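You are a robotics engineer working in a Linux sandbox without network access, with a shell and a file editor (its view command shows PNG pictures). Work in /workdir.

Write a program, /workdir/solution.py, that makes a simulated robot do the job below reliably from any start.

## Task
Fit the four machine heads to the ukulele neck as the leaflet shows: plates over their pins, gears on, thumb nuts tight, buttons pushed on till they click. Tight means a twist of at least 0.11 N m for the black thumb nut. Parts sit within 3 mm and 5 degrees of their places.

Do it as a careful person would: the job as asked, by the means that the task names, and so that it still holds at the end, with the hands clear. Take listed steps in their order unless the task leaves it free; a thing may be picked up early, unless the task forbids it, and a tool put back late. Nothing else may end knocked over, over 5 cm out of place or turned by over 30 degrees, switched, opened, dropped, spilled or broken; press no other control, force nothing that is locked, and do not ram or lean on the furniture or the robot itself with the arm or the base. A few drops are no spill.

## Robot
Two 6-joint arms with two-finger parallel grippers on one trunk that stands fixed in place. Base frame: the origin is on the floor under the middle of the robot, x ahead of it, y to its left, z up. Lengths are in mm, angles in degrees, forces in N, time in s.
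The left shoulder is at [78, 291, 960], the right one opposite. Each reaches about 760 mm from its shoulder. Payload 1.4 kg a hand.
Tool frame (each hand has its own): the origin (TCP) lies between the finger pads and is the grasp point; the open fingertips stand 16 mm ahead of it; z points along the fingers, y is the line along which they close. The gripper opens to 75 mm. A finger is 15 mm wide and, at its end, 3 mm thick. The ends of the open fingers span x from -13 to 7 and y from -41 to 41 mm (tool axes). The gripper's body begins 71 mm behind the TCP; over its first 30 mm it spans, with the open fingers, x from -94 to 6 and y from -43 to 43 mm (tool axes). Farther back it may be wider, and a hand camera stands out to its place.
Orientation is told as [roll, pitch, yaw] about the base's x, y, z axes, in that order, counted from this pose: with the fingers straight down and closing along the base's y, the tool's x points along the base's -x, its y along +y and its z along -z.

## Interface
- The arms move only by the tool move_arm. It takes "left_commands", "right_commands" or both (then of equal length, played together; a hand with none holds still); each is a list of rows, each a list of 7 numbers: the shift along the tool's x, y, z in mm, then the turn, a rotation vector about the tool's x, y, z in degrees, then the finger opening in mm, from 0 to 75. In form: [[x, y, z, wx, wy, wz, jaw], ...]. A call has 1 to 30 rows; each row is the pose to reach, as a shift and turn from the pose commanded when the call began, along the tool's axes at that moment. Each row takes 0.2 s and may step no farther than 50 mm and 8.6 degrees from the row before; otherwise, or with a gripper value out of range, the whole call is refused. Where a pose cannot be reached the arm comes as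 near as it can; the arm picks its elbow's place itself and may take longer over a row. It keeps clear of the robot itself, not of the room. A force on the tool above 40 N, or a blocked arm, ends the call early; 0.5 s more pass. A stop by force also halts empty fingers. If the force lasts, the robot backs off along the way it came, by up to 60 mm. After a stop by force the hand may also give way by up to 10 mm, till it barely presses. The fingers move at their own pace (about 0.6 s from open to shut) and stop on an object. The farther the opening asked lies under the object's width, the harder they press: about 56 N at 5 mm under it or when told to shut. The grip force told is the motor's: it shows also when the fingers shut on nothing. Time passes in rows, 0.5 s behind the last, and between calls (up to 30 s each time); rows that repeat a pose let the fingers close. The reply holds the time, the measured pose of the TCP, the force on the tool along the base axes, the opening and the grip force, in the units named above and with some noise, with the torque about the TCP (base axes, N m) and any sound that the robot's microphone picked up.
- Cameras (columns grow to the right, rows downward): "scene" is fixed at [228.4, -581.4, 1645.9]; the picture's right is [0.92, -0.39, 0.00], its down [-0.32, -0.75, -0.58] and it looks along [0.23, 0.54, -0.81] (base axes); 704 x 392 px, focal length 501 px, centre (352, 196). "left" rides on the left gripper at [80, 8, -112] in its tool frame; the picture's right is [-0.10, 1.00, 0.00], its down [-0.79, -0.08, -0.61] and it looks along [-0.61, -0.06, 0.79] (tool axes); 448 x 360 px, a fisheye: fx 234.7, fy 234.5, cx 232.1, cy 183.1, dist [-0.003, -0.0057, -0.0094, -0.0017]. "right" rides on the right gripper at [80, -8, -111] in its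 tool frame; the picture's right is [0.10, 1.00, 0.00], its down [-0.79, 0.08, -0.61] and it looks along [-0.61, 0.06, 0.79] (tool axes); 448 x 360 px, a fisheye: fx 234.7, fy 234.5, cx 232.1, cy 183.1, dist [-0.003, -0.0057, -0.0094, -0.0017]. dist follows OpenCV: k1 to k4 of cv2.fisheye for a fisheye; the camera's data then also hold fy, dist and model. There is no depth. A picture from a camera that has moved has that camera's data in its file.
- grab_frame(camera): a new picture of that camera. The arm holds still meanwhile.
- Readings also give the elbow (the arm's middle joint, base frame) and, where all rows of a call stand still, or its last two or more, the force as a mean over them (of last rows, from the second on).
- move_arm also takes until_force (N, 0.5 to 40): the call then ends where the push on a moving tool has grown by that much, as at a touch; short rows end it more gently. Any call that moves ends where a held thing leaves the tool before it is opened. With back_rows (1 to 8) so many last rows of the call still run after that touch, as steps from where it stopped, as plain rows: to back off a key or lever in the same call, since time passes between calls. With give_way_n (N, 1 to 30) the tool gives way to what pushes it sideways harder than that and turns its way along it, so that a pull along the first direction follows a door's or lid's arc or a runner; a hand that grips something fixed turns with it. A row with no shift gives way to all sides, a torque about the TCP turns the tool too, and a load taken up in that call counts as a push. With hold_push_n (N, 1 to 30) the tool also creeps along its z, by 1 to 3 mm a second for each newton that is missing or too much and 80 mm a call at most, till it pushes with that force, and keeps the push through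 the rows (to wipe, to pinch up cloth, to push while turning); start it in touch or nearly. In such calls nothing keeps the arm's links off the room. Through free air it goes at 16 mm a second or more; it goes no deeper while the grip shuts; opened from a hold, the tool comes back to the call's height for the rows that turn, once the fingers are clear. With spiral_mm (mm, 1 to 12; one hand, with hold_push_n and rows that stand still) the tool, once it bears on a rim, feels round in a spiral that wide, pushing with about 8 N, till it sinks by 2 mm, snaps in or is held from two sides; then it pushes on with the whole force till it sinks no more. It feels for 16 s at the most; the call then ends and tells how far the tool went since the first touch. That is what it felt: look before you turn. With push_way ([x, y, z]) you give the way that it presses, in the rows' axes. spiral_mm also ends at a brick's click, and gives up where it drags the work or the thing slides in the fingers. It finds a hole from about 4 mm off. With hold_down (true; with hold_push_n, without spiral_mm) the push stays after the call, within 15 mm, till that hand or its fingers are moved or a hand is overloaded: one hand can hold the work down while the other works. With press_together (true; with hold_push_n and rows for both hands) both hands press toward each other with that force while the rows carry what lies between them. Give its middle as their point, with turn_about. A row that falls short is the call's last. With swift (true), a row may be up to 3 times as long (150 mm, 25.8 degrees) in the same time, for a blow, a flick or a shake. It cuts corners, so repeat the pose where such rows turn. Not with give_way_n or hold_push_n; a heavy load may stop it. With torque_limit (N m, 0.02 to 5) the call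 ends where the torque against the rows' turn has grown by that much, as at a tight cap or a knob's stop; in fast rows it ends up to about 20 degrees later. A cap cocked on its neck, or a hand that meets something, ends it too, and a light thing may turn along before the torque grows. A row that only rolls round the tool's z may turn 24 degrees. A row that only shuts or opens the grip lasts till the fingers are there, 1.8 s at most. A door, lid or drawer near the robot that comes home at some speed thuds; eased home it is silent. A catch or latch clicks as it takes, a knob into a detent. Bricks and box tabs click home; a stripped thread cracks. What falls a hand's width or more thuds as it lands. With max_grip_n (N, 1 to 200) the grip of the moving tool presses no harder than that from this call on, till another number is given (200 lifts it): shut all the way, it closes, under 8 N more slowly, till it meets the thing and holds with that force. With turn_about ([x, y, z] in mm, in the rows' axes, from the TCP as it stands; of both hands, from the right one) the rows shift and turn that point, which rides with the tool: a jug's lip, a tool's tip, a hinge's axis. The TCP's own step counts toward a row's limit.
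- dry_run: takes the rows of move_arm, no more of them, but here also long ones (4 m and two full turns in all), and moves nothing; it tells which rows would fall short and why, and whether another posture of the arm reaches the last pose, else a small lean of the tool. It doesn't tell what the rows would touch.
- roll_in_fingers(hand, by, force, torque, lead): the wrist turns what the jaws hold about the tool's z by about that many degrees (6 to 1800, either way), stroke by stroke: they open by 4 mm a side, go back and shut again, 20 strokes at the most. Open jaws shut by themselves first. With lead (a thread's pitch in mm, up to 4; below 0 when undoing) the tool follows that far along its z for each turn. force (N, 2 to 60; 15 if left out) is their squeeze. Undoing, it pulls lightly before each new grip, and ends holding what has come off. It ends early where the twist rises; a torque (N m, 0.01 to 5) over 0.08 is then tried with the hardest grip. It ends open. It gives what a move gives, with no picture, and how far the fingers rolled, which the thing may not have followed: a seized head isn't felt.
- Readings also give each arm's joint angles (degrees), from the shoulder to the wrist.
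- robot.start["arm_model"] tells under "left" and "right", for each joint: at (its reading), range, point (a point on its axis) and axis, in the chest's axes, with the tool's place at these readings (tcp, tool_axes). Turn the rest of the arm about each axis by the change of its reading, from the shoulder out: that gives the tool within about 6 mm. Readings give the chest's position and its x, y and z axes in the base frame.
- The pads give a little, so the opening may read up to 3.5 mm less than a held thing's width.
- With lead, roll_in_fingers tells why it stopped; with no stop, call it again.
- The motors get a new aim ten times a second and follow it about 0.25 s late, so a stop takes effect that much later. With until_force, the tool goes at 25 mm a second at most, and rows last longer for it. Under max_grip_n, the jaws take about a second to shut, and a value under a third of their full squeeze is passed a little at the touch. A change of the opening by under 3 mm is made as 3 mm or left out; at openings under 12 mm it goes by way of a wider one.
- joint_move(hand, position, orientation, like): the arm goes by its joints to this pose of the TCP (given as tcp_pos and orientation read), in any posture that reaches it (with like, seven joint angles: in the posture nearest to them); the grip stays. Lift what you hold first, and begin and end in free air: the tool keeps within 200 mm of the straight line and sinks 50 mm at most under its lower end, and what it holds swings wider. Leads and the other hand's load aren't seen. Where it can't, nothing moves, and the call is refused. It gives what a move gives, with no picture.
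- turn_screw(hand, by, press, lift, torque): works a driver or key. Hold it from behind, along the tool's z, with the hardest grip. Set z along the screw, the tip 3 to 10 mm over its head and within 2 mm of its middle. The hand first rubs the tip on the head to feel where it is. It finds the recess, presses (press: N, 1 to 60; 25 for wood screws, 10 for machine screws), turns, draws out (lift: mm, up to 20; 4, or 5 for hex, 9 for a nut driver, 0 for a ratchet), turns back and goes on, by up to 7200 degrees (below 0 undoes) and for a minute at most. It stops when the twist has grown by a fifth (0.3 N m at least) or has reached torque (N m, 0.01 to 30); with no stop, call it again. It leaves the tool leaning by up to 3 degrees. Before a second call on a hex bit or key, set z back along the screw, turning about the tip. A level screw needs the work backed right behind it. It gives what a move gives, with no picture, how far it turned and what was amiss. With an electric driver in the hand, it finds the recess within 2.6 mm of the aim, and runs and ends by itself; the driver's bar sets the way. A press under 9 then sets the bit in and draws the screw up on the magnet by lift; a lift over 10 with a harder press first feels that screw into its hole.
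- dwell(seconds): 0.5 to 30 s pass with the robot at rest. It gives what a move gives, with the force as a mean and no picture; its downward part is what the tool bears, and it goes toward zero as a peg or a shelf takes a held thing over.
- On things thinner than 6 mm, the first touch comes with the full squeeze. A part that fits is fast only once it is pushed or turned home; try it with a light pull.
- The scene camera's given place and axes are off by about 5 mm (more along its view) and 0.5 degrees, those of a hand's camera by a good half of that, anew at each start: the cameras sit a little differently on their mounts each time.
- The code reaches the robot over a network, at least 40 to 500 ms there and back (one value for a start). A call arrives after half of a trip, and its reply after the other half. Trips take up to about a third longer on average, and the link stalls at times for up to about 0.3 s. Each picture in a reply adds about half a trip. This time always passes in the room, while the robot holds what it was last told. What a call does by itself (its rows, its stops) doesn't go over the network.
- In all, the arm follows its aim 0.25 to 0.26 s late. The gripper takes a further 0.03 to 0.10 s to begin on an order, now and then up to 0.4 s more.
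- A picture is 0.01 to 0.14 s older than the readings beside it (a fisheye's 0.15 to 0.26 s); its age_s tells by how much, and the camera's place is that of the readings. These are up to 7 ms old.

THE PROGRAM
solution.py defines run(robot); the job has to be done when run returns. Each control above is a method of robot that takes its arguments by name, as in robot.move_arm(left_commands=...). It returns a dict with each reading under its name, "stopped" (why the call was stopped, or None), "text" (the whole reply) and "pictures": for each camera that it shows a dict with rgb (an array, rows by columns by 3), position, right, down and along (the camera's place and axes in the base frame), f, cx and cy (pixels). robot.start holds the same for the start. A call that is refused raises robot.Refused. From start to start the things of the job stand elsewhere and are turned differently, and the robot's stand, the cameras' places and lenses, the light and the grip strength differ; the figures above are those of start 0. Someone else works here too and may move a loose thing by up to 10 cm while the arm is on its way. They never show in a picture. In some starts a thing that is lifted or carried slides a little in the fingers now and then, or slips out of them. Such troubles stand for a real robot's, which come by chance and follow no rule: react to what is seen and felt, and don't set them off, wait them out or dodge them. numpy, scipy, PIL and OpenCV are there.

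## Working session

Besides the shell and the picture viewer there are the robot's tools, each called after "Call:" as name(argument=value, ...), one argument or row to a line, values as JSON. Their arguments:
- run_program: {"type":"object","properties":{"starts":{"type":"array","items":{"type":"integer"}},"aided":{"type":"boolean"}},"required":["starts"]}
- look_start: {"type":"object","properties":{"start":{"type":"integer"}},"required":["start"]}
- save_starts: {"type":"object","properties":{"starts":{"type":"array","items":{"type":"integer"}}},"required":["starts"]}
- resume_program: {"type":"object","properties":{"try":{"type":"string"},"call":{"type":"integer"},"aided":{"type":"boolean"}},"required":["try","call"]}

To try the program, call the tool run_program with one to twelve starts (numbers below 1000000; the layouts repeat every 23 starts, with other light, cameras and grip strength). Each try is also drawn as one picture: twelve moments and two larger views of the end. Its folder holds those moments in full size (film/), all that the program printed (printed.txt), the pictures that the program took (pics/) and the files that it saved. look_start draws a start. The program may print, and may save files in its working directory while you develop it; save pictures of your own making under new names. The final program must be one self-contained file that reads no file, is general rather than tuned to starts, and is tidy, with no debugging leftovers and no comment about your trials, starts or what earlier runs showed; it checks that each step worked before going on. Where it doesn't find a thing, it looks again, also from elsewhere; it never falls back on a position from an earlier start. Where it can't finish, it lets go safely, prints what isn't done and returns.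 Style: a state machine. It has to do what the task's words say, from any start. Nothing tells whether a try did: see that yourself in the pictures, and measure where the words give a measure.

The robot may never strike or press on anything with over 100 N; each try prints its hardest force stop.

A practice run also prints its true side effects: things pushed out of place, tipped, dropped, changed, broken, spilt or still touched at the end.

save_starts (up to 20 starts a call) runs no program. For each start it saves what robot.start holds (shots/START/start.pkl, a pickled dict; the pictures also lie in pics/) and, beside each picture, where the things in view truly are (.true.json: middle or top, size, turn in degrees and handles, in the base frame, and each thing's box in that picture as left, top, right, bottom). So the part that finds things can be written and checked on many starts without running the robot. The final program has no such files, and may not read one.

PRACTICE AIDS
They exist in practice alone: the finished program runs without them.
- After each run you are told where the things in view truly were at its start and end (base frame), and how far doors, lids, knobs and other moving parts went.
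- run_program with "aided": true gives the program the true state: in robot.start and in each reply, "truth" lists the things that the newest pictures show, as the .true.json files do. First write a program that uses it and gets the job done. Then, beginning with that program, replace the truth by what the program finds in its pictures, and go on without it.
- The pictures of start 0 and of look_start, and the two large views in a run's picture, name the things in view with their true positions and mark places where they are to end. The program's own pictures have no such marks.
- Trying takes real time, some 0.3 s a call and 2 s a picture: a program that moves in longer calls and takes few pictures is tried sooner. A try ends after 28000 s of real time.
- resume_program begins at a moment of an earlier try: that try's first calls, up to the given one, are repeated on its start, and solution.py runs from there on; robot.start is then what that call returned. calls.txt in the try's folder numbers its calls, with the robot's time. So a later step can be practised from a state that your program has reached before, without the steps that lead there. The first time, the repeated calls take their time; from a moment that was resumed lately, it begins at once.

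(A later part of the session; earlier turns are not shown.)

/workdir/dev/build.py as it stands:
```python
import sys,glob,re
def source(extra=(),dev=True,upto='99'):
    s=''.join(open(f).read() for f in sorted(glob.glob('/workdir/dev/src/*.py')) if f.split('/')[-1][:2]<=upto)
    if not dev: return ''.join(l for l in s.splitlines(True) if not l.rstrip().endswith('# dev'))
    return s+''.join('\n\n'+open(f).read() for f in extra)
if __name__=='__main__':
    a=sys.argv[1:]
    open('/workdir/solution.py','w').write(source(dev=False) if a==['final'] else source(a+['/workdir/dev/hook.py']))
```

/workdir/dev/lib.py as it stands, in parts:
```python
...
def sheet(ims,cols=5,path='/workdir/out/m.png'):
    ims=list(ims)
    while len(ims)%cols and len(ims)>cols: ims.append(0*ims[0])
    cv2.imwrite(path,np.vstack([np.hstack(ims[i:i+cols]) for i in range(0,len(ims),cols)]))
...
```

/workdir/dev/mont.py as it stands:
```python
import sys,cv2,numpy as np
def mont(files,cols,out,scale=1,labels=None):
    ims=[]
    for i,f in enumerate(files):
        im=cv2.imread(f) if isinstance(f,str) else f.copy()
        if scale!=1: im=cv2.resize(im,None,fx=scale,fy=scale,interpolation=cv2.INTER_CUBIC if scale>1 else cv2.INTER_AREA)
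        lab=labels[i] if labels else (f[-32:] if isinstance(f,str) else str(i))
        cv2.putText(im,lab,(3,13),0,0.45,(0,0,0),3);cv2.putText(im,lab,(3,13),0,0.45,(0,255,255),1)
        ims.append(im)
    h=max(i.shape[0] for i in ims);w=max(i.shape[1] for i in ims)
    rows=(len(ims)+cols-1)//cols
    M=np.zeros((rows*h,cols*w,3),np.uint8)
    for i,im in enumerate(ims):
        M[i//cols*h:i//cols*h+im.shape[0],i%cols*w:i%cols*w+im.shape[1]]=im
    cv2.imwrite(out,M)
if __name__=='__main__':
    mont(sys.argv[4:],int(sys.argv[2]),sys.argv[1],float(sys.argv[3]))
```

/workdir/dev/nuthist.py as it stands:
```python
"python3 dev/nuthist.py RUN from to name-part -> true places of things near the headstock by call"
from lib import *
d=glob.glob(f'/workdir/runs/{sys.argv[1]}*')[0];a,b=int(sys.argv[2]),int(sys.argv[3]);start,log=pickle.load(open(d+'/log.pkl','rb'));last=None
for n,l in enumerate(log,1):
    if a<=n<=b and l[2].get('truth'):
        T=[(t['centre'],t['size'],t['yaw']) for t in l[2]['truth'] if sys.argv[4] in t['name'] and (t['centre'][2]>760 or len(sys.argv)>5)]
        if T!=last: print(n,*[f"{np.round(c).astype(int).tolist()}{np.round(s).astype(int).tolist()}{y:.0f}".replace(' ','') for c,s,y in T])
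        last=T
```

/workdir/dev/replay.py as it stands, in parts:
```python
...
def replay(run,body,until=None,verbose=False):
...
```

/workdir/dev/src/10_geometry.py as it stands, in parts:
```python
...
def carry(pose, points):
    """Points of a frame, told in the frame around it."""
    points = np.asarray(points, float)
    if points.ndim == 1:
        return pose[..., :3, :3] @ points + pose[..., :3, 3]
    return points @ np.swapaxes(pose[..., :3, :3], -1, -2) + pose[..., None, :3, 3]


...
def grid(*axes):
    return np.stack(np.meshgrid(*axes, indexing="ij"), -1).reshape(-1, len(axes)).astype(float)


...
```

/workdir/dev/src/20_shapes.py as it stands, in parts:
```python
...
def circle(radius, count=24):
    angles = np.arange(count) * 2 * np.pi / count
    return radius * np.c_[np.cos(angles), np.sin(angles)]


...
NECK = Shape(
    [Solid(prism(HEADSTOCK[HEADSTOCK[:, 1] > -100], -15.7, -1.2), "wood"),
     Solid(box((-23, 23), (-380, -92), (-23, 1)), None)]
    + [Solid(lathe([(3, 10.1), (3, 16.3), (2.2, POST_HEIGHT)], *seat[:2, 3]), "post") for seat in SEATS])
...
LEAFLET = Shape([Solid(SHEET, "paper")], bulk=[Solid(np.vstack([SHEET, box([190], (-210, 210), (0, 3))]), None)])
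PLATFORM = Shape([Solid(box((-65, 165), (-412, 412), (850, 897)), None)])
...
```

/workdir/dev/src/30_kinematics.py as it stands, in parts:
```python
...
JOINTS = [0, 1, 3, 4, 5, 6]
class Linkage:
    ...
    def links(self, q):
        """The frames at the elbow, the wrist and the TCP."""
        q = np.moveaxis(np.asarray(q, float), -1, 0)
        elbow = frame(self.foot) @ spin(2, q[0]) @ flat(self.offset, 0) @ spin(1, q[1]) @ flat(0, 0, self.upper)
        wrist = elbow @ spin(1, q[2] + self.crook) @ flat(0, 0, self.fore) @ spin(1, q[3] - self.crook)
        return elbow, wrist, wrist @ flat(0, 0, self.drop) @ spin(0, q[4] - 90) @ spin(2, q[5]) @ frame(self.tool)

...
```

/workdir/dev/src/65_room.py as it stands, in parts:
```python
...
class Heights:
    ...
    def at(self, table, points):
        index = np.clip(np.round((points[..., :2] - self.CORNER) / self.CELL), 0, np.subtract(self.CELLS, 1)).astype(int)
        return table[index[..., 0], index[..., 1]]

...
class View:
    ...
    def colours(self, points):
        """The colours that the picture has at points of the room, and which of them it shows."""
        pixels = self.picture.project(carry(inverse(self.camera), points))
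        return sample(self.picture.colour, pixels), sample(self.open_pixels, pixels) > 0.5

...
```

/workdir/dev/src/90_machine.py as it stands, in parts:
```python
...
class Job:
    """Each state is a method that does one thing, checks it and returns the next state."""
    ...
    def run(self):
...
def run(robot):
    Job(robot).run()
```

```bash
cd /workdir && python3 dev/nuthist.py 034_start60 675 725 button 1 | cut -c1-260; awk -F'[][ ]' '$2>=678 && $2<=740' runs/034_start60/notes.txt | grep -v "STATE" | cut -c1-200 | head -60
```

```text
675 [344,-330,797][27,9,27]-136 [393,-283,797][27,9,27]-136 [365,-228,744][27,9,27]-124 [277,-258,744][27,9,27]-115
676 [345,-331,797][27,9,27]-136 [393,-283,797][27,9,27]-136 [365,-228,744][27,9,27]-124 [277,-258,744][27,9,27]-115
686 [345,-331,797][27,9,27]-136 [393,-283,797][27,9,27]-136 [363,-229,776][27,9,27]-124 [277,-258,744][27,9,27]-115
688 [345,-331,797][27,9,27]-136 [393,-283,797][27,9,27]-136 [391,-146,744][27,9,27]51 [277,-258,744][27,9,27]-115
704 [345,-331,797][27,9,27]-136 [393,-283,797][27,9,27]-136 [390,-147,745][27,9,27]53 [277,-258,744][27,9,27]-115
705 [345,-331,797][27,9,27]-136 [393,-283,797][27,9,27]-136 [389,-148,776][27,9,27]53 [277,-258,744][27,9,27]-115
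707 [345,-331,797][27,9,27]-136 [393,-283,797][27,9,27]-136 [472,-152,769][27,9,27]17 [277,-258,744][27,9,27]-115
709 [345,-331,797][27,9,27]-136 [393,-283,797][27,9,27]-136 [473,-152,745][27,9,27]17 [277,-258,744][27,9,27]-115
710 [345,-331,797][27,9,27]-136 [393,-283,797][27,9,27]-136 [473,-152,744][27,9,27]17 [277,-258,744][27,9,27]-115
719 [345,-331,797][27,9,27]-136 [393,-283,797][27,9,27]-136 [473,-152,745][27,9,27]16 [277,-258,744][27,9,27]-115
720 [345,-331,797][27,9,27]-136 [393,-283,797][27,9,27]-136 [471,-153,775][27,9,27]16 [277,-258,744][27,9,27]-115
722 [345,-331,797][27,9,27]-136 [393,-283,797][27,9,27]-136 [475,-409,872][27,9,27]-134 [277,-258,744][27,9,27]-115
723 [345,-331,797][27,9,27]-136 [393,-283,797][27,9,27]-136 [475,-412,809][27,9,27]-134 [277,-258,744][27,9,27]-115
725 [345,-331,797][27,9,27]-136 [393,-283,797][27,9,27]-136 [476,-412,798][27,9,27]-134 [277,-258,744][27,9,27]-115
[678 t=1940] PLAN button 3 [ 364.98 -230.26  749.48] right 0.0 25.0 False 18.0 3.8 [429.   -54.   745.03] 0 0
[680 t=1948]   see neck NO sup 0.40 n 90 sur 0.4 [ 0.05  0.08  0.03  0.08  0.   -0.06]
[680 t=1948]   see button ok sup 1.00 n 49 sur 0.5 [-1.6   0.   -0.03 -0.    0.05  0.88]
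[680 t=1948] confirm button 1.0 0.87 [-0.06 -0.02  0.    0.    0.   -0.25] True
[682 t=1951]   see neck ok sup 0.87 n 55 sur 0.8 [ 0.1  -0.64 -0.06  0.03  0.01 -0.16]
[682 t=1951]   see button ok sup 1.00 n 52 sur 0.9 [-0.54 -0.64  0.04 -0.01  0.02 -0.15]
[683 t=1956] touch -0.37
[684 t=1958] pick off [-0.51  0.46 -0.26 -0.09  0.04  0.12]
[685 t=1960] gap 25.9 58.4
[687 t=1962]   see neck ok sup 0.56 n 55 sur 0.7 [ 0.25  0.27  0.28  0.12 -0.04 -0.07]
[687 t=1962]   see button ok sup 0.76 n 49 sur 0.9 [ 0.11  0.16  0.04 -0.24  0.48 -0.55]
[688 t=1965] TROUBLE the right arm ended early: stopped in row 14 (right hand): the held thing left the tool; the commanded pose is now the measured one
[692 t=1977]   see neck ok sup 0.48 n 77 sur 1.0 [-0.61 -0.17 -0.91  0.06  0.16 -0.08]
[694 t=1982]   see neck ok sup 0.90 n 106 sur 0.9 [ 0.16 -0.85 -0.16 -0.03  0.02 -0.19]
[697 t=1990]   see neck NO sup 0.79 n 38 sur 0.9 [-0.85  0.38 -0.42  0.02  0.13  0.04]
[697 t=1990] FOUND ('button', 1.0, 275.0, -257.0) ('button', 1.0, 390.0, -148.0)
[697 t=1990] PLAN button 3 [ 389.82 -148.23  749.36] right 0.0 10.0 False 15.02 2.32 [ 474.   -156.    744.91] 0 0
[699 t=2001]   see neck NO sup 0.71 n 21 sur 0.3 [-0.2  -0.04 -0.24  0.02  0.04 -0.04]
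[699 t=2001]   see button ok sup 1.00 n 47 sur 0.4 [0.15 0.76 0.24 0.05 0.02 0.8 ]
[699 t=2001] confirm button 1.0 0.77 [-0.03  0.01  0.    0.    0.    1.21] True
[701 t=2004]   see neck NO sup 0.69 n 26 sur 0.3 [-0.14 -0.04 -0.18  0.02  0.03 -0.03]
[701 t=2004]   see button ok sup 1.00 n 51 sur 0.5 [-0.01  0.23  0.25  0.05  0.01 -0.26]
[702 t=2009] touch -0.2
[703 t=2012] pick off [ 0.17 -0.23 -0.31  0.05 -0.08  0.01]
[704 t=2014] gap 25.9 57.9
[706 t=2015]   see neck NO sup 0.72 n 25 sur 0.6 [ 0.31  0.14  0.3   0.08 -0.07 -0.06]
[706 t=2015]   see button ok sup 1.00 n 41 sur 2.0 [ 1.11  0.04  0.15  0.14  1.1  -0.48]
[708 t=2020]   see button ok sup 1.00 n 41 sur 2.0 [ 1.11  0.08  0.22  0.14  1.03 -0.53]
[709 t=2025] set down at 0.39 [0.1 0.8 3. ]
[711 t=2030] PLAN button 3 [ 473.49 -155.9   749.39] right 180.0 20.0 True 6.46 3.23 [ 461.14 -405.32  796.95] 0 0
[714 t=2040]   see neck NO sup 1.00 n 15 sur 0.5 [ 0.26  0.58 -0.04  0.1  -0.05  0.05]
[714 t=2040]   see button ok sup 1.00 n 48 sur 0.5 [ 0.16  0.78  0.12  0.06 -0.05  0.51]
[714 t=2040] confirm button 1.0 0.82 [-0.    0.01  0.    0.    0.    0.51] True
[716 t=2043]   see neck NO sup 0.94 n 16 sur 0.9 [-0.36  0.58  0.14  0.05 -0.01  0.05]
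[716 t=2043]   see button ok sup 1.00 n 52 sur 1.0 [-0.16 -0.    0.41  0.07 -0.02  0.2 ]
[717 t=2048] touch -0.04
[718 t=2051] pick off [ 0.09  0.39 -0.92  0.11 -0.11  0.17]
[719 t=2053] gap 25.9 59.4
[721 t=2054]   see neck NO sup 1.00 n 17 sur 0.9 [-0.33 -0.85  0.41 -0.15  0.02 -0.1 ]
[721 t=2054]   see button ok sup 0.97 n 40 sur 1.6 [-0.58  0.26  0.03  0.09 -1.07  0.16]
[724 t=2064]   see neck ok sup 0.95 n 87 sur 1.1 [ 0.43 -0.13  0.42 -0.06 -0.16  0.11]
[724 t=2064]   see gear NO sup 0.71 n 17 sur 1.2 [ 0.25 -0.06 -0.2   0.04 -0.02  0.02]
[724 t=2064]   see gear NO sup 0.45 n 38 sur 2.2 [ 0.01  0.39  0.4   0.01 -0.15  0.01]
[724 t=2064]   see button ok sup 0.68 n 41 sur 0.9 [-0.3   0.28  0.06 -0.14 -0.3  -0.28]
[724 t=2064] line up [ 0.53  0.02 11.75 -0.33  0.52 -0.46]
[726 t=2068]   see neck ok sup 0.92 n 84 sur 1.3 [ 0.38 -0.13  0.36 -0.02 -0.1   0.02]
[726 t=2068]   see gear NO sup 0.95 n 20 sur 2.2 [ 0.39 -0.13 -0.33  0.08 -0.04  0.05]
[726 t=2068]   see gear NO sup 0.54 n 41 sur 2.5 [-0.08  0.38  0.35  0.01 -0.15  0.05]
[726 t=2068]   see button ok sup 0.64 n 36 sur 1.0 [-0.52  0.21  0.1  -0.05 -0.46  0.21]
[726 t=2068] line up [-0.18 -0.6   0.41 -0.02 -0.16  0.57]
[727 t=2068]   see neck ok sup 0.91 n 83 sur 0.5 [-0.   -0.04  0.08 -0.01 -0.02  0.  ]
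[727 t=2068]   see gear NO sup 0.86 n 21 sur 2.0 [ 0.31 -0.1  -0.27  0.11 -0.04  0.05]
[727 t=2068]   see gear NO sup 0.51 n 41 sur 1.7 [ 0.08  0.28  0.22  0.03 -0.11 -0.  ]
[727 t=2068]   see button NO sup 0.51 n 37 sur 1.1 [-0.5   0.26  0.08 -0.15 -0.42  0.2 ]
[727 t=2068]   see button* ok sup 0.87 n 45 sur 3.9 [  1.61  -0.64   4.35   2.83 -18.6  -12.01]
[727 t=2068]   see plate ok sup 0.76 n 173 sur 3.6 [ 0.64  0.74  0.09 -0.08  0.02 -0.97]
[727 t=2068] SHAFT [  24.01  -33.51    0.      0.15    0.12 -179.85] [-14.72  -3.17   3.33   3.   -18.27 -10.45]
[729 t=2075] askew 7 -5.3 -0.46 [ 0.1  0.  -0.6]
[730 t=2077] askew 7 -1.3 -1.63 [ 1.1  0.  -0.3]
[731 t=2084] OFFER 0 [ 8.19  1.67 -6.28  0.57 -1.25  0.26] [ 0.9  0.3 -0.2]
```

```bash
cd /workdir && python3 - <<'E'
import cv2,numpy as np,glob
a=[cv2.imread(f) for f in ('runs/034_start60/pics/000_scene.png','runs/034_start60/film/06_801s.png')]
print([x.shape for x in a])
a=[cv2.resize(x,(900,int(900*x.shape[0]/x.shape[1]))) for x in a]
cv2.imwrite('out/m.png',np.vstack(a))
E
grep -E "blocked|limit" runs/0{25,26,27,28,29,30,31,32,33}*/printed.txt | cut -c1-220
```

```text
[(392, 704, 3), (400, 640, 3)]
runs/027_start2/printed.txt:put_back: the right arm ended early: stopped in row 21 (right hand): the arm was blocked (hand on something outside); the commanded pose is now the measured one
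runs/029_start31/printed.txt:slide_out: the right arm ended early: stopped in row 18 (right hand): the force on the tool passed its limit at 43 N (the readings are from after the stop); the commanded pose is now the meas
runs/029_start31/printed.txt:find_again: the right arm ended early: stopped in row 6 (right hand): the force on the tool passed its limit at 40 N (the readings are from after the stop); the commanded pose is now the meas
runs/030_start46/printed.txt:slide_out: the left arm ended early: stopped in row 19 (left hand): the force on the tool passed its limit at 40 N (the readings are from after the stop); the commanded pose is now the measur
runs/030_start58/printed.txt:slide_out: the left arm ended early: stopped in row 7 (left hand): the force on the tool passed its limit at 40 N (the readings are from after the stop); the commanded pose is now the measure
```

View /workdir/out/m.png

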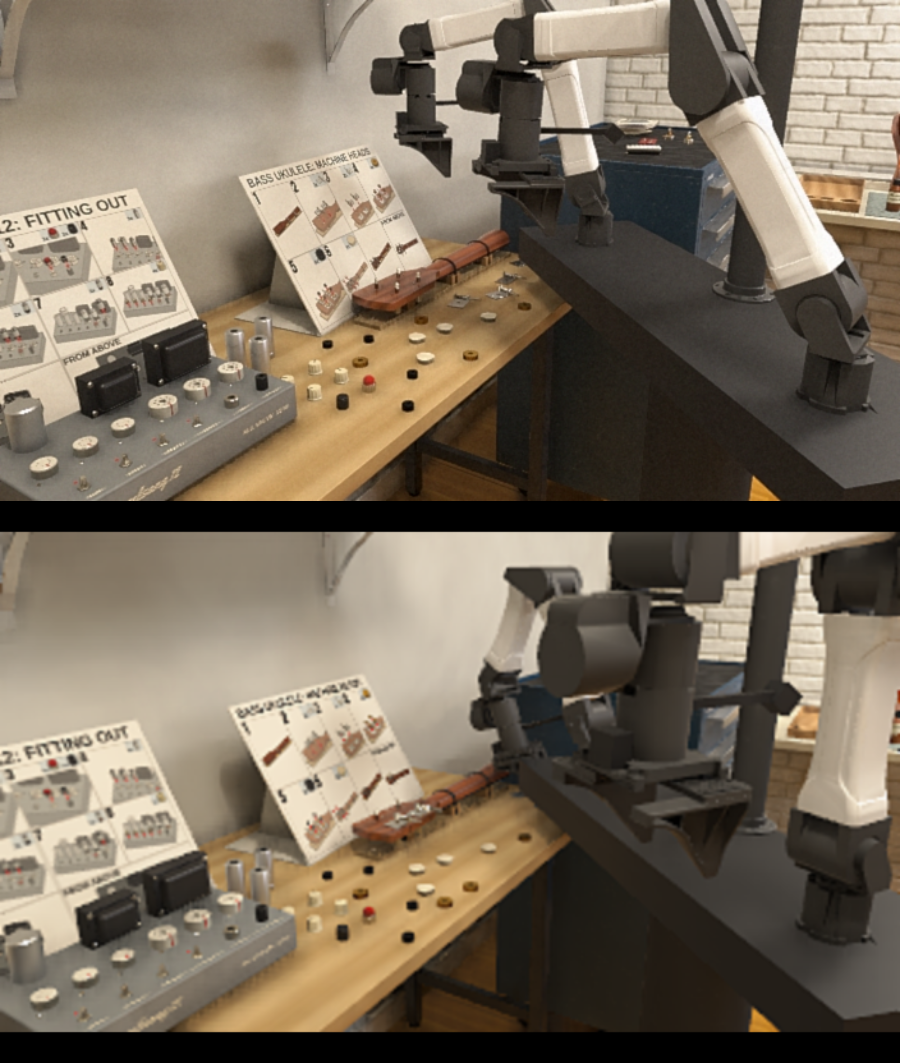

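```bash
cd /workdir && cat dev/map.py; cat dev/replay.py; sed -n 30,80p dev/lib.py; grep -E "PLAN plate|SLIDE" runs/029_start37/notes.txt | cut -c1-160 | head -20
```

```text
"python3 dev/map.py L x y half ... top view of what the shop knows"
from lib import *
ims=[]
A=list(map(int,sys.argv[1:]))
for L,x,y,h in zip(*[iter(A)]*4):
    shop=load_shop(L);H=shop.heights;S=500;z=S/2/h
    px=grid(np.arange(S),np.arange(S));w=np.c_[x-(px[:,0]-S/2)/z,y-(px[:,1]-S/2)/z]
    top=sum(H.at(l,w)*1.0 for l in H.layers);im=np.zeros((S*S,3));im[:]=60;im[H.at(H.bare,w)]=(110,150,170)
    hi=np.max([H.at(l,w)*(k+1) for k,l in enumerate(H.layers)],0);im[hi>0]=cv2.applyColorMap((hi*20).astype(np.uint8)[:,None],cv2.COLORMAP_JET)[hi>0,0]
    im=im.reshape(S,S,3).astype(np.uint8);f=lambda p:np.c_[S/2-(p[:,1]-y)*z,S/2-(p[:,0]-x)*z].astype(np.int32)
    for sh,p,c in [(NECK,shop.neck.pose,(40,60,160)),(LEAFLET,shop.leaflet.pose,(255,255,255)),(PLATFORM,np.eye(4),(0,0,0))]+[(p.shape,p.pose,(0,255,0) if p.trust>.55 else (255,0,255)) for p in shop.parts]:
        for s in sh.body: cv2.polylines(im,[cv2.convexHull(f(carry(p,s.corners)))],True,c,1,cv2.LINE_AA)
    for p in shop.parts: cv2.putText(im,f'{p.kind[0]}{p.trust:.2f}',tuple(map(int,f(p.middle[None])[0]+(8,-8))),0,.4,(255,255,255),1,cv2.LINE_AA)
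    for a in shop.arms: cv2.circle(im,tuple(map(int,f(a.linkage.foot[None])[0])),8,(0,0,255),-1)
    ims.append(label(im,f'L{L}'))
sheet(ims,3)
from lib import *
import lib,glob
class End(BaseException): pass
class Replay:
    class Refused(Exception): pass
    def __init__(s,run,until=None):
        s.dir=glob.glob(f'/workdir/runs/{run}*')[0];s.start,s.log=pickle.load(open(s.dir+'/log.pkl','rb'));s.n=0;s.until=until or len(s.log)
        s.files=sorted((f for f in glob.glob(s.dir+'/pics/*.png') if '/000_' not in f),key=lambda f:int(f.split('/')[-1].split('_')[0]));s.k=0
        assert len(s.files)==sum(l[0]=='grab_frame' for l in s.log),len(s.files)
    def __getattr__(s,name):
        def call(**k):
            if s.n>=s.until: raise End('end')
            nm,kw,r=s.log[s.n];s.n+=1
            if nm!=name: raise End(f'call {s.n}: {name} but was {nm}')
            if 'refused' in r: raise s.Refused(r['refused'])
            r=dict(r)
            if r.get('pictures'): r['pictures']={c:dict(p,rgb=cv2.imread(s.files[s.k])[...,::-1].copy()) for c,p in r['pictures'].items()};s.k+=1
            return r
        return call
def replay(run,body,until=None,verbose=False):
    "returns robot, traces; robot.shop is the Shop"
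    r=Replay(run,until);T=[]
    def tr(tag,*a): T.append((r.n,tag,*a))
    lib.trace=tr
    lib.note=(lambda *a:print(r.n,*a)) if verbose else (lambda *a:None)
    init=Shop.__init__
    def keep(s,rob): r.shop=s;init(s,rob)
    Shop.__init__=keep
    try: body(r)
    except End as e: print('replay:',e,r.n)
    except Trouble as e: print('trouble',e,r.n)
    finally: Shop.__init__=init
    return r,T
def script(path):
    exec(open(path).read(),lib.__dict__);return lib.run
    for k,t in enumerate(text.split('\n')): cv2.putText(im,t,(3,14+15*k),0,.45,(255,255,0),1,cv2.LINE_AA)
    return im
def cases(pattern='*',**want):
    return [c for f in sorted(glob.glob(f'/workdir/out/cases/{pattern}.pkl')) for c in pickle.load(open(f,'rb')) if all(c[k]==v for k,v in want.items())]
def case_tracker(c,shape):
    pic=Picture(dict(c['data'],rgb=cv2.imread(c['file'])[...,::-1].copy()),c['colour'],0)
    table=dict(SHAPES,NECK=NECK,LEAFLET=LEAFLET,PLATFORM=PLATFORM,fingers=finger_shape(round(c['gap'],1)))
    return Tracker(pic,shape,[(table[n],p) for n,p in c['screens']])
def plot(series,size=(250,230),title='',lim=None):
    "series: list of (x,y) arrays"
    im=np.full((size[1],size[0],3),40,np.uint8);X=np.concatenate([np.ravel(s[0]) for s in series]);Y=np.concatenate([np.ravel(s[1]) for s in series])
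    lo,hi=(np.array([X.min(),Y.min()]),np.array([X.max(),Y.max()])) if lim is None else map(np.array,lim)
    f=lambda x,y:np.c_[10+(x-lo[0])/(hi[0]-lo[0]+1e-9)*(size[0]-20),size[1]-10-(y-lo[1])/(hi[1]-lo[1]+1e-9)*(size[1]-45)].astype(np.int32)
    cv2.polylines(im,[f(np.array([lo[0],hi[0]]),np.zeros(2)),f(np.zeros(2),np.array([lo[1],hi[1]]))],False,(90,90,90))
    for (x,y),c in zip(series,itertools.cycle([(0,255,0),(0,160,255),(255,200,0),(255,0,255),(255,255,255),(0,0,255)])):
        p=f(np.asarray(x),np.asarray(y));cv2.polylines(im,[p],False,c,1,cv2.LINE_AA)
        for a in p: cv2.circle(im,tuple(map(int,a)),2,c,-1)
    cv2.rectangle(im,(0,0),size,(0,0,0),2)
    return label(im,f'{title}\nx {lo[0]:.1f}..{hi[0]:.1f} y {lo[1]:.2f}..{hi[1]:.2f}')
def load_shop(layout):
    "a shop as surveyed, without views"
    s=pickle.load(open(f'/workdir/out/shops/{layout}.pkl','rb'))
    class R: start=s['start']
    shop=Shop(R())
    for k,v in s['arms'].items(): shop.belief.mean[shop.belief.blocks[k]]=v
    shop.bench=Thing(shop.belief,'bench',None,None,s['bench'],np.zeros(6))
    shop.neck=Thing(shop.belief,'neck',NECK,shop.bench,inverse(s['bench'])@s['neck'],np.zeros(6))
    shop.leaflet=Thing(shop.belief,'leaflet',LEAFLET,shop.bench,inverse(s['bench'])@s['leaflet'],np.zeros(6))
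    for kind,pose,trust in s['parts']:
        p=Thing(shop.belief,kind,SHAPES[kind],shop.bench,inverse(s['bench'])@pose,np.zeros(6));p.trust=trust;shop.parts.append(p)
    shop.heights=Heights.__new__(Heights);shop.heights.__dict__.update(s['heights'])
    return shop
NAMES={'machine head':'plate','brass gear':'gear','black thumb nut':'nut','tuning button':'button'}
def truths(layout):
    out={}
    for f in glob.glob(f'/workdir/shots/{layout}/pics/*.true.json'):
        d=json.load(open(f));d=d if isinstance(d,list) else next(v for v in d.values() if isinstance(v,list))
        for t in d: out[t['name'],tuple(t['centre'])]=t
    return list(out.values())
def load_views(layout,when='late'):
    s=pickle.load(open(f'/workdir/out/shops/v{layout}.pkl','rb'));w=s[when]
    class R: start=s['start']
    shop=Shop(R())
    for k,v in w['arms'].items(): shop.belief.mean[shop.belief.blocks[k]]=v
    shop.bench=Thing(shop.belief,'bench',None,None,w['bench'],np.zeros(6))
    shop.neck=Thing(shop.belief,'neck',NECK,shop.bench,inverse(w['bench'])@w['neck'],np.zeros(6))
    for c in s['views'][:w['count']]:
        arm=shop.arms[SIDES.index(c['side'])];v=View(Picture(dict(c['data'],rgb=cv2.imread(c['file'])[...,::-1].copy()),c['colour']),arm)
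        v.q=c['q'];v.fingers=finger_shape(round(c['gap'],1));v.n=c['n'];v.anchored=True;shop.survey.append(v)
    return shop
[61 t=218] PLAN plate 0 [ 296.64 -338.8   746.76] right 0.0 10.0 True 5.75 3.24 [ 433.8 -304.7  790.4] -46.01
[80 t=266] PLAN plate 1 [ 102.17 -537.16  746.48] right 0.0 15.0 True 8.05 5.1 [ 384.78 -351.65  790.15] -45.98
[100 t=320] PLAN plate 1 [ 101.86 -530.32  747.26] right 0.0 10.0 True 17.07 14.56 [ 384.27 -352.27  790.92] -46.1
[121 t=383] PLAN plate 2 [ 168.4  -436.56  747.57] left 0.0 -30.0 True inf inf [ 464.73 -338.64  791.23] 133.85
[121 t=383] SLIDE 14.87 [-91.92 -91.92   0.  ]
[136 t=430] PLAN plate 2 [  77.37 -526.18  747.87] right 0.0 10.0 False 13.4 2.3 [ 464.   -153.75  741.72] 105.0
[151 t=476] PLAN plate 2 [ 466.56 -165.34  748.5 ] right 180.0 10.0 True 4.8 2.3 [ 464.94 -338.16  792.17] 133.86
[172 t=536] PLAN plate 3 [ 214.27 -359.18  748.84] left 0.0 -30.0 True inf inf [ 415.53 -384.32  792.5 ] 134.05
[172 t=536] SLIDE 10.16 [60.62 35.    0.  ]
[182 t=568] PLAN plate 3 [ 274.15 -324.74  748.49] right 180.0 -10.0 True 11.63 7.21 [ 415.97 -384.41  792.13] 134.1
[294 t=896] SLIDE 11.17 [50.  0.  0.]
[859 t=2503] SLIDE 8.57 [21.21 21.21  0.  ]
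[868 t=2533] SLIDE 14.72 [  0. 130.   0.]
```

```bash
cd /workdir && cat > dev/t17.py <<'E'
"height map of a run at a call"
from replay import *
r,T=replay(sys.argv[1],lambda r:Job(r).run(),int(sys.argv[2]));shop=r.shop
def draw(shop,x,y,h,S=600):
    H=shop.heights;z=S/2/h
    px=grid(np.arange(S),np.arange(S));w=np.c_[x-(px[:,0]-S/2)/z,y-(px[:,1]-S/2)/z]
    im=np.zeros((S*S,3));im[:]=60;im[H.at(H.top,w)]=(70,100,120);im[H.at(H.bare,w)]=(110,150,170)
    hi=np.max([H.at(l,w)*(k+1) for k,l in enumerate(H.layers)],0);im[hi>0]=cv2.applyColorMap((hi*240//len(H.layers)).astype(np.uint8)[:,None],cv2.COLORMAP_JET)[hi>0,0]
    im=im.reshape(S,S,3).astype(np.uint8);f=lambda p:np.c_[S/2-(p[:,1]-y)*z,S/2-(p[:,0]-x)*z].astype(np.int32)
    for sh,p,c in [(NECK,shop.neck.pose,(40,60,160)),(LEAFLET,shop.leaflet.pose,(255,255,255)),(PLATFORM,np.eye(4),(0,0,0))]+[(p.shape,p.pose,(0,255,0) if p.trust>.55 else (255,0,255)) for p in shop.parts]:
        for s in sh.body: cv2.polylines(im,[cv2.convexHull(f(carry(p,s.corners)))],True,c,1,cv2.LINE_AA)
    for a in shop.arms: cv2.circle(im,tuple(map(int,f(a.linkage.foot[None])[0])),8,(0,0,255),-1)
    return im
ims=[draw(shop,200,-450,350)]
vs=[v for v in shop.survey if v.colours(np.array([[40,-640,900.]]))[1][0]]
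print(len(vs),len(shop.survey))
t=[cv2.resize((255*(v.picture.light/255)**(1/2.2)).astype(np.uint8)[::-1,::-1,::-1],(300,300)) for v in vs[:4]]
while len(t)<4: t.append(np.zeros((300,300,3),np.uint8))
ims.append(np.vstack([np.hstack(t[:2]),np.hstack(t[2:])]))
sheet(ims,2)
a=shop.arms[1]
for n in (87,97,185,189):
    q=np.array(r.log[n-1][2]['right_joint angles'])[JOINTS];e,w,t=a.linkage.links(q);print(n,'wrist',w[:3,3].round(),'elbow',e[:3,3].round())
E
SOL=034_start60 python3 dev/t17.py 034_start60 84
```

```text
pick: the brass gear has gone
replay: end 84
4 22
87 wrist [  69. -544. 1074.] elbow [  61. -340. 1223.]
97 wrist [  69. -556. 1076.] elbow [  62. -351. 1222.]
185 wrist [  69. -566.  989.] elbow [  64. -429. 1200.]
189 wrist [  76. -542. 1029.] elbow [  65. -375. 1218.]
```

View /workdir/out/m.png

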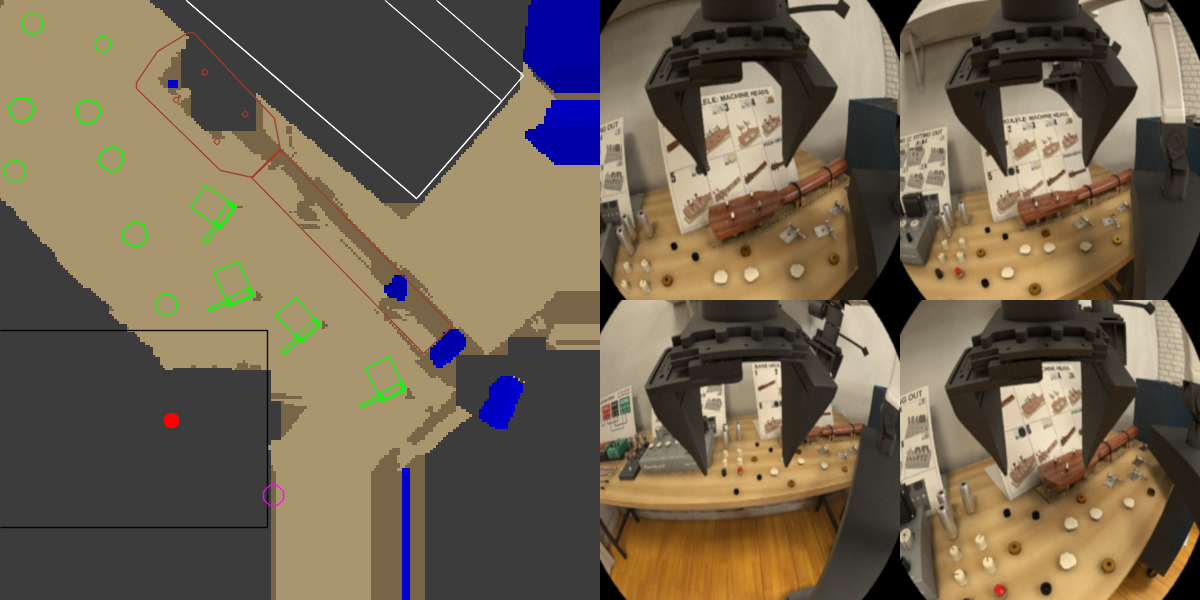

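```bash
cd /workdir && grep -E "SURVEYED|PLAN|TROUBLE|SLIDE|FOUND|PUSH AT|LEAFLET|poke|slid |RAKE|pick off| gap|confirm gear" runs/034_start32/notes.txt | awk -F'[][ ]' '$2<80 || $2>300' | cut -c1-230 | head -120
```

```text
[60 t=195] SURVEYED ('nut', 1.0, 599.0, -155.0) ('button', 1.0, 430.0, 134.0) ('button', 1.0, 428.0, 65.0) ('button', 1.0, 346.0, -122.0) ('button', 1.0, 391.0, 18.0) ('nut', 0.99, 596.0, 106.0) ('gear', 0.95, 520.0, 57.0) ('gear'
[60 t=195] PLAN nut aside [ 599.13 -155.11  743.39] right 0.0 18.0 False 9.52 9.52 nip 5.0 1.5
[77 t=282] FOUND ('nut', 1.0, 602.0, -153.0) ('nut', 0.85, 559.0, -216.0)
[77 t=282] PLAN nut aside [ 601.89 -153.41  744.66] right 0.0 20.0 False 30.27 16.76 [321.    -9.   739.66] 0 0
[315 t=1053] TROUBLE the brass gear misses its post
[322 t=1078] PLAN gear 1 [ 415.11 -141.    742.42] right 60.0 10.0 True 5.89 2.5 [512.8  -86.65 790.28] 0 0
[325 t=1090] confirm gear 0.96 0.72 [-0.04 -0.25  0.    0.    0.   90.02] True
[329 t=1104] pick off [ 0.56 -1.32  0.73  0.23  0.13  0.04]
[330 t=1106] gap 22.9 49.9
[343 t=1140] PLAN gear 2 [518.29  57.29 742.61] left 285.0 40.0 True 14.57 5.52 [560.73 -19.42 790.5 ] 0 0
[347 t=1156] confirm gear 0.45 0.36 [ 0.94  2.98  0.    0.    0.   -0.  ] True
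[353 t=1175] FOUND ('gear', 0.6, 519.0, 58.0)
[353 t=1175] PLAN gear 2 [519.    57.55 742.69] left 285.0 40.0 True 14.78 5.74 [560.73 -19.42 790.58] 0 0
[355 t=1185] confirm gear 0.3 0.24 [0.3  2.42 0.   0.   0.   0.  ] True
[359 t=1200] pick off [ 0.74 -0.15  0.81  0.08 -0.01 -0.23]
[360 t=1202] gap 0.0 35.6
[360 t=1202] TROUBLE the fingers did not close on the brass gear
[369 t=1228] FOUND ('gear', 0.64, 523.0, 55.0)
[369 t=1228] PLAN gear 2 [522.58  55.08 742.83] left 270.0 40.0 True 16.64 7.6 [560.79 -20.6  790.79] 0 0
[371 t=1240] confirm gear 0.49 0.38 [ 0.92  0.85  0.    0.    0.   -0.  ] True
[378 t=1261] FOUND ('gear', 0.72, 523.0, 54.0)
[378 t=1261] PLAN gear 2 [523.39  54.42 742.73] left 285.0 40.0 True 16.63 7.58 [560.79 -20.58 790.69] 0 0
[380 t=1273] confirm gear 0.42 0.29 [  1.96 -10.06   0.     0.     0.    -0.  ] True
[384 t=1288] pick off [ 1.13 -0.05  1.25 -0.05  0.12  0.06]
[385 t=1290] gap 0.0 38.5
[385 t=1290] TROUBLE the fingers did not close on the brass gear
[393 t=1314] FOUND ('gear', 0.84, 526.0, 54.0)
[393 t=1314] PLAN gear 2 [526.26  53.57 742.87] left 270.0 40.0 True 18.28 9.23 [560.87 -21.5  790.9 ] 0 0
[395 t=1327] confirm gear 0.34 0.22 [1.1  0.18 0.   0.   0.   0.  ] True
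[401 t=1346] FOUND
[421 t=1422] FOUND ('gear', 0.64, 528.0, 54.0)
[421 t=1422] PLAN gear 2 [750.49 181.72 742.7 ] left 0.0 52.0 False 49.66 49.66 nip -5.0 -1.5
[421 t=1422] SLIDE 25.74 [-60.62 -35.     0.  ] [0. 0. 0.]
[425 t=1458] confirm gear 0.22 0.15 [-1.07 -1.04  0.    0.    0.    0.  ] True
[428 t=1471] poke [ 3.22 -1.19 12.46] [0. 0. 0.] [ 0.2 -0.1  3.2]
[429 t=1475] slid [-62.5  -25.69  -0.  ] [-60.62 -35.     0.  ] [2.8 0.9 2. ]
[432 t=1480] confirm gear 0.2 0.11 [2.69 5.78 0.   0.   0.   0.  ] True
[435 t=1493] poke [-8.03  2.35 -2.7 ] [0. 0. 0.] [-1.7 -0.1  3.5]
[436 t=1498] TROUBLE the fingertip finds no brass gear
[445 t=1527] FOUND ('gear', 0.88, 750.0, 183.0)
[445 t=1527] PLAN gear 2 [528.25  53.81 742.63] left 270.0 40.0 True 15.29 6.24 [560.76 -20.92 790.68] 0 0
[448 t=1541] confirm gear 0.37 0.32 [-1.2   1.23  0.    0.    0.   -0.  ] True
[452 t=1556] pick off [-1.15  1.91 -0.46 -0.15 -0.08  0.08]
[453 t=1558] gap 23.1 49.9
[465 t=1590] PLAN gear 3 [750.41 182.6  742.59] left 0.0 52.0 False 51.27 51.27 nip -5.0 -1.5
[465 t=1590] SLIDE 28.0 [-60.62 -35.     0.  ] [0. 0. 0.]
[469 t=1622] confirm gear 0.21 0.1 [-1.19 -0.96  0.    0.    0.    0.  ] True
[472 t=1635] poke [ 2.41  0.33 11.47] [0. 0. 0.] [ 0.1 -0.1  4.3]
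[473 t=1639] slid [-61.35 -26.13  -0.  ] [-60.62 -35.     0.  ] [1.6 1.7 2.9]
[476 t=1644] confirm gear 0.0 0.0 [-5.1 -5.1  0.   0.   0.   0. ] True
[476 t=1644] TROUBLE the brass gear has not come along
[486 t=1679] FOUND ('gear', 0.94, 751.0, 184.0)
[486 t=1679] PLAN gear 3 [751.5  184.42 742.52] left 0.0 -30.0 True inf inf [558.58 -88.65 790.64] 0 0
[486 t=1679] SLIDE 28.86 [-60.62 -35.     0.  ] [0. 0. 0.]
[488 t=1706] confirm gear 0.23 0.11 [-0.88 -0.35  0.    0.    0.   -0.  ] True
[491 t=1719] poke [ 1.68 -0.13 11.1 ] [0. 0. 0.] [0.  0.  2.8]
[492 t=1723] slid [-59.13 -24.78  -0.  ] [-60.62 -35.     0.  ] [2.9 0.7 3.4]
[495 t=1728] confirm gear 0.0 0.0 [-5.1 -5.1  0.   0.   0.  -0. ] True
[495 t=1728] TROUBLE the brass gear has not come along
[505 t=1760] FOUND ('gear', 0.88, 751.0, 184.0)
[505 t=1760] PLAN gear 3 [750.92 184.39 742.43] left 0.0 -30.0 True inf inf [558.72 -88.5  790.55] 0 0
[505 t=1760] SLIDE 29.05 [-60.62 -35.     0.  ] [0. 0. 0.]
[507 t=1788] confirm gear 0.21 0.16 [-3.12 -1.84  0.    0.    0.   -0.  ] True
[510 t=1800] poke [ 1.56  0.98 10.92] [0. 0. 0.] [-0.9 -0.7  3. ]
[511 t=1805] slid [-61.49 -26.51  -0.  ] [-60.62 -35.     0.  ] [4.6 1.1 2. ]
[514 t=1810] confirm gear 0.0 0.0 [-5.1 -5.1  0.   0.   0.  -0. ] True
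[514 t=1810] TROUBLE the brass gear has not come along
[524 t=1844] FOUND ('gear', 0.94, 756.0, 186.0) ('gear', 0.65, 511.0, -63.0)
[524 t=1844] PLAN gear 3 [756.36 185.56 742.47] left 0.0 -30.0 True inf inf [558.87 -88.31 790.6 ] 0 0
[524 t=1844] SLIDE 30.27 [-60.62 -35.     0.  ] [-4.45 -4.45  0.  ]
[526 t=1869] confirm gear 0.26 0.18 [ 3.82  0.57  0.    0.    0.   -0.  ] True
[529 t=1882] poke [-1.48 -4.47 12.8 ] [-4.45 -4.45  0.  ] [ 1.2 -0.2  3.6]
[530 t=1886] slid [-62.55 -26.59  -0.  ] [-60.62 -35.     0.  ] [2.9 0.7 3.6]
[533 t=1891] confirm gear 0.17 0.1 [ 4.91  1.59  0.    0.    0.   -0.  ] True
[536 t=1904] poke [-10.99  -2.99  -2.43] [-4.45 -4.45  0.  ] [-0.4  0.3  2. ]
[537 t=1909] TROUBLE the fingertip finds no brass gear
```

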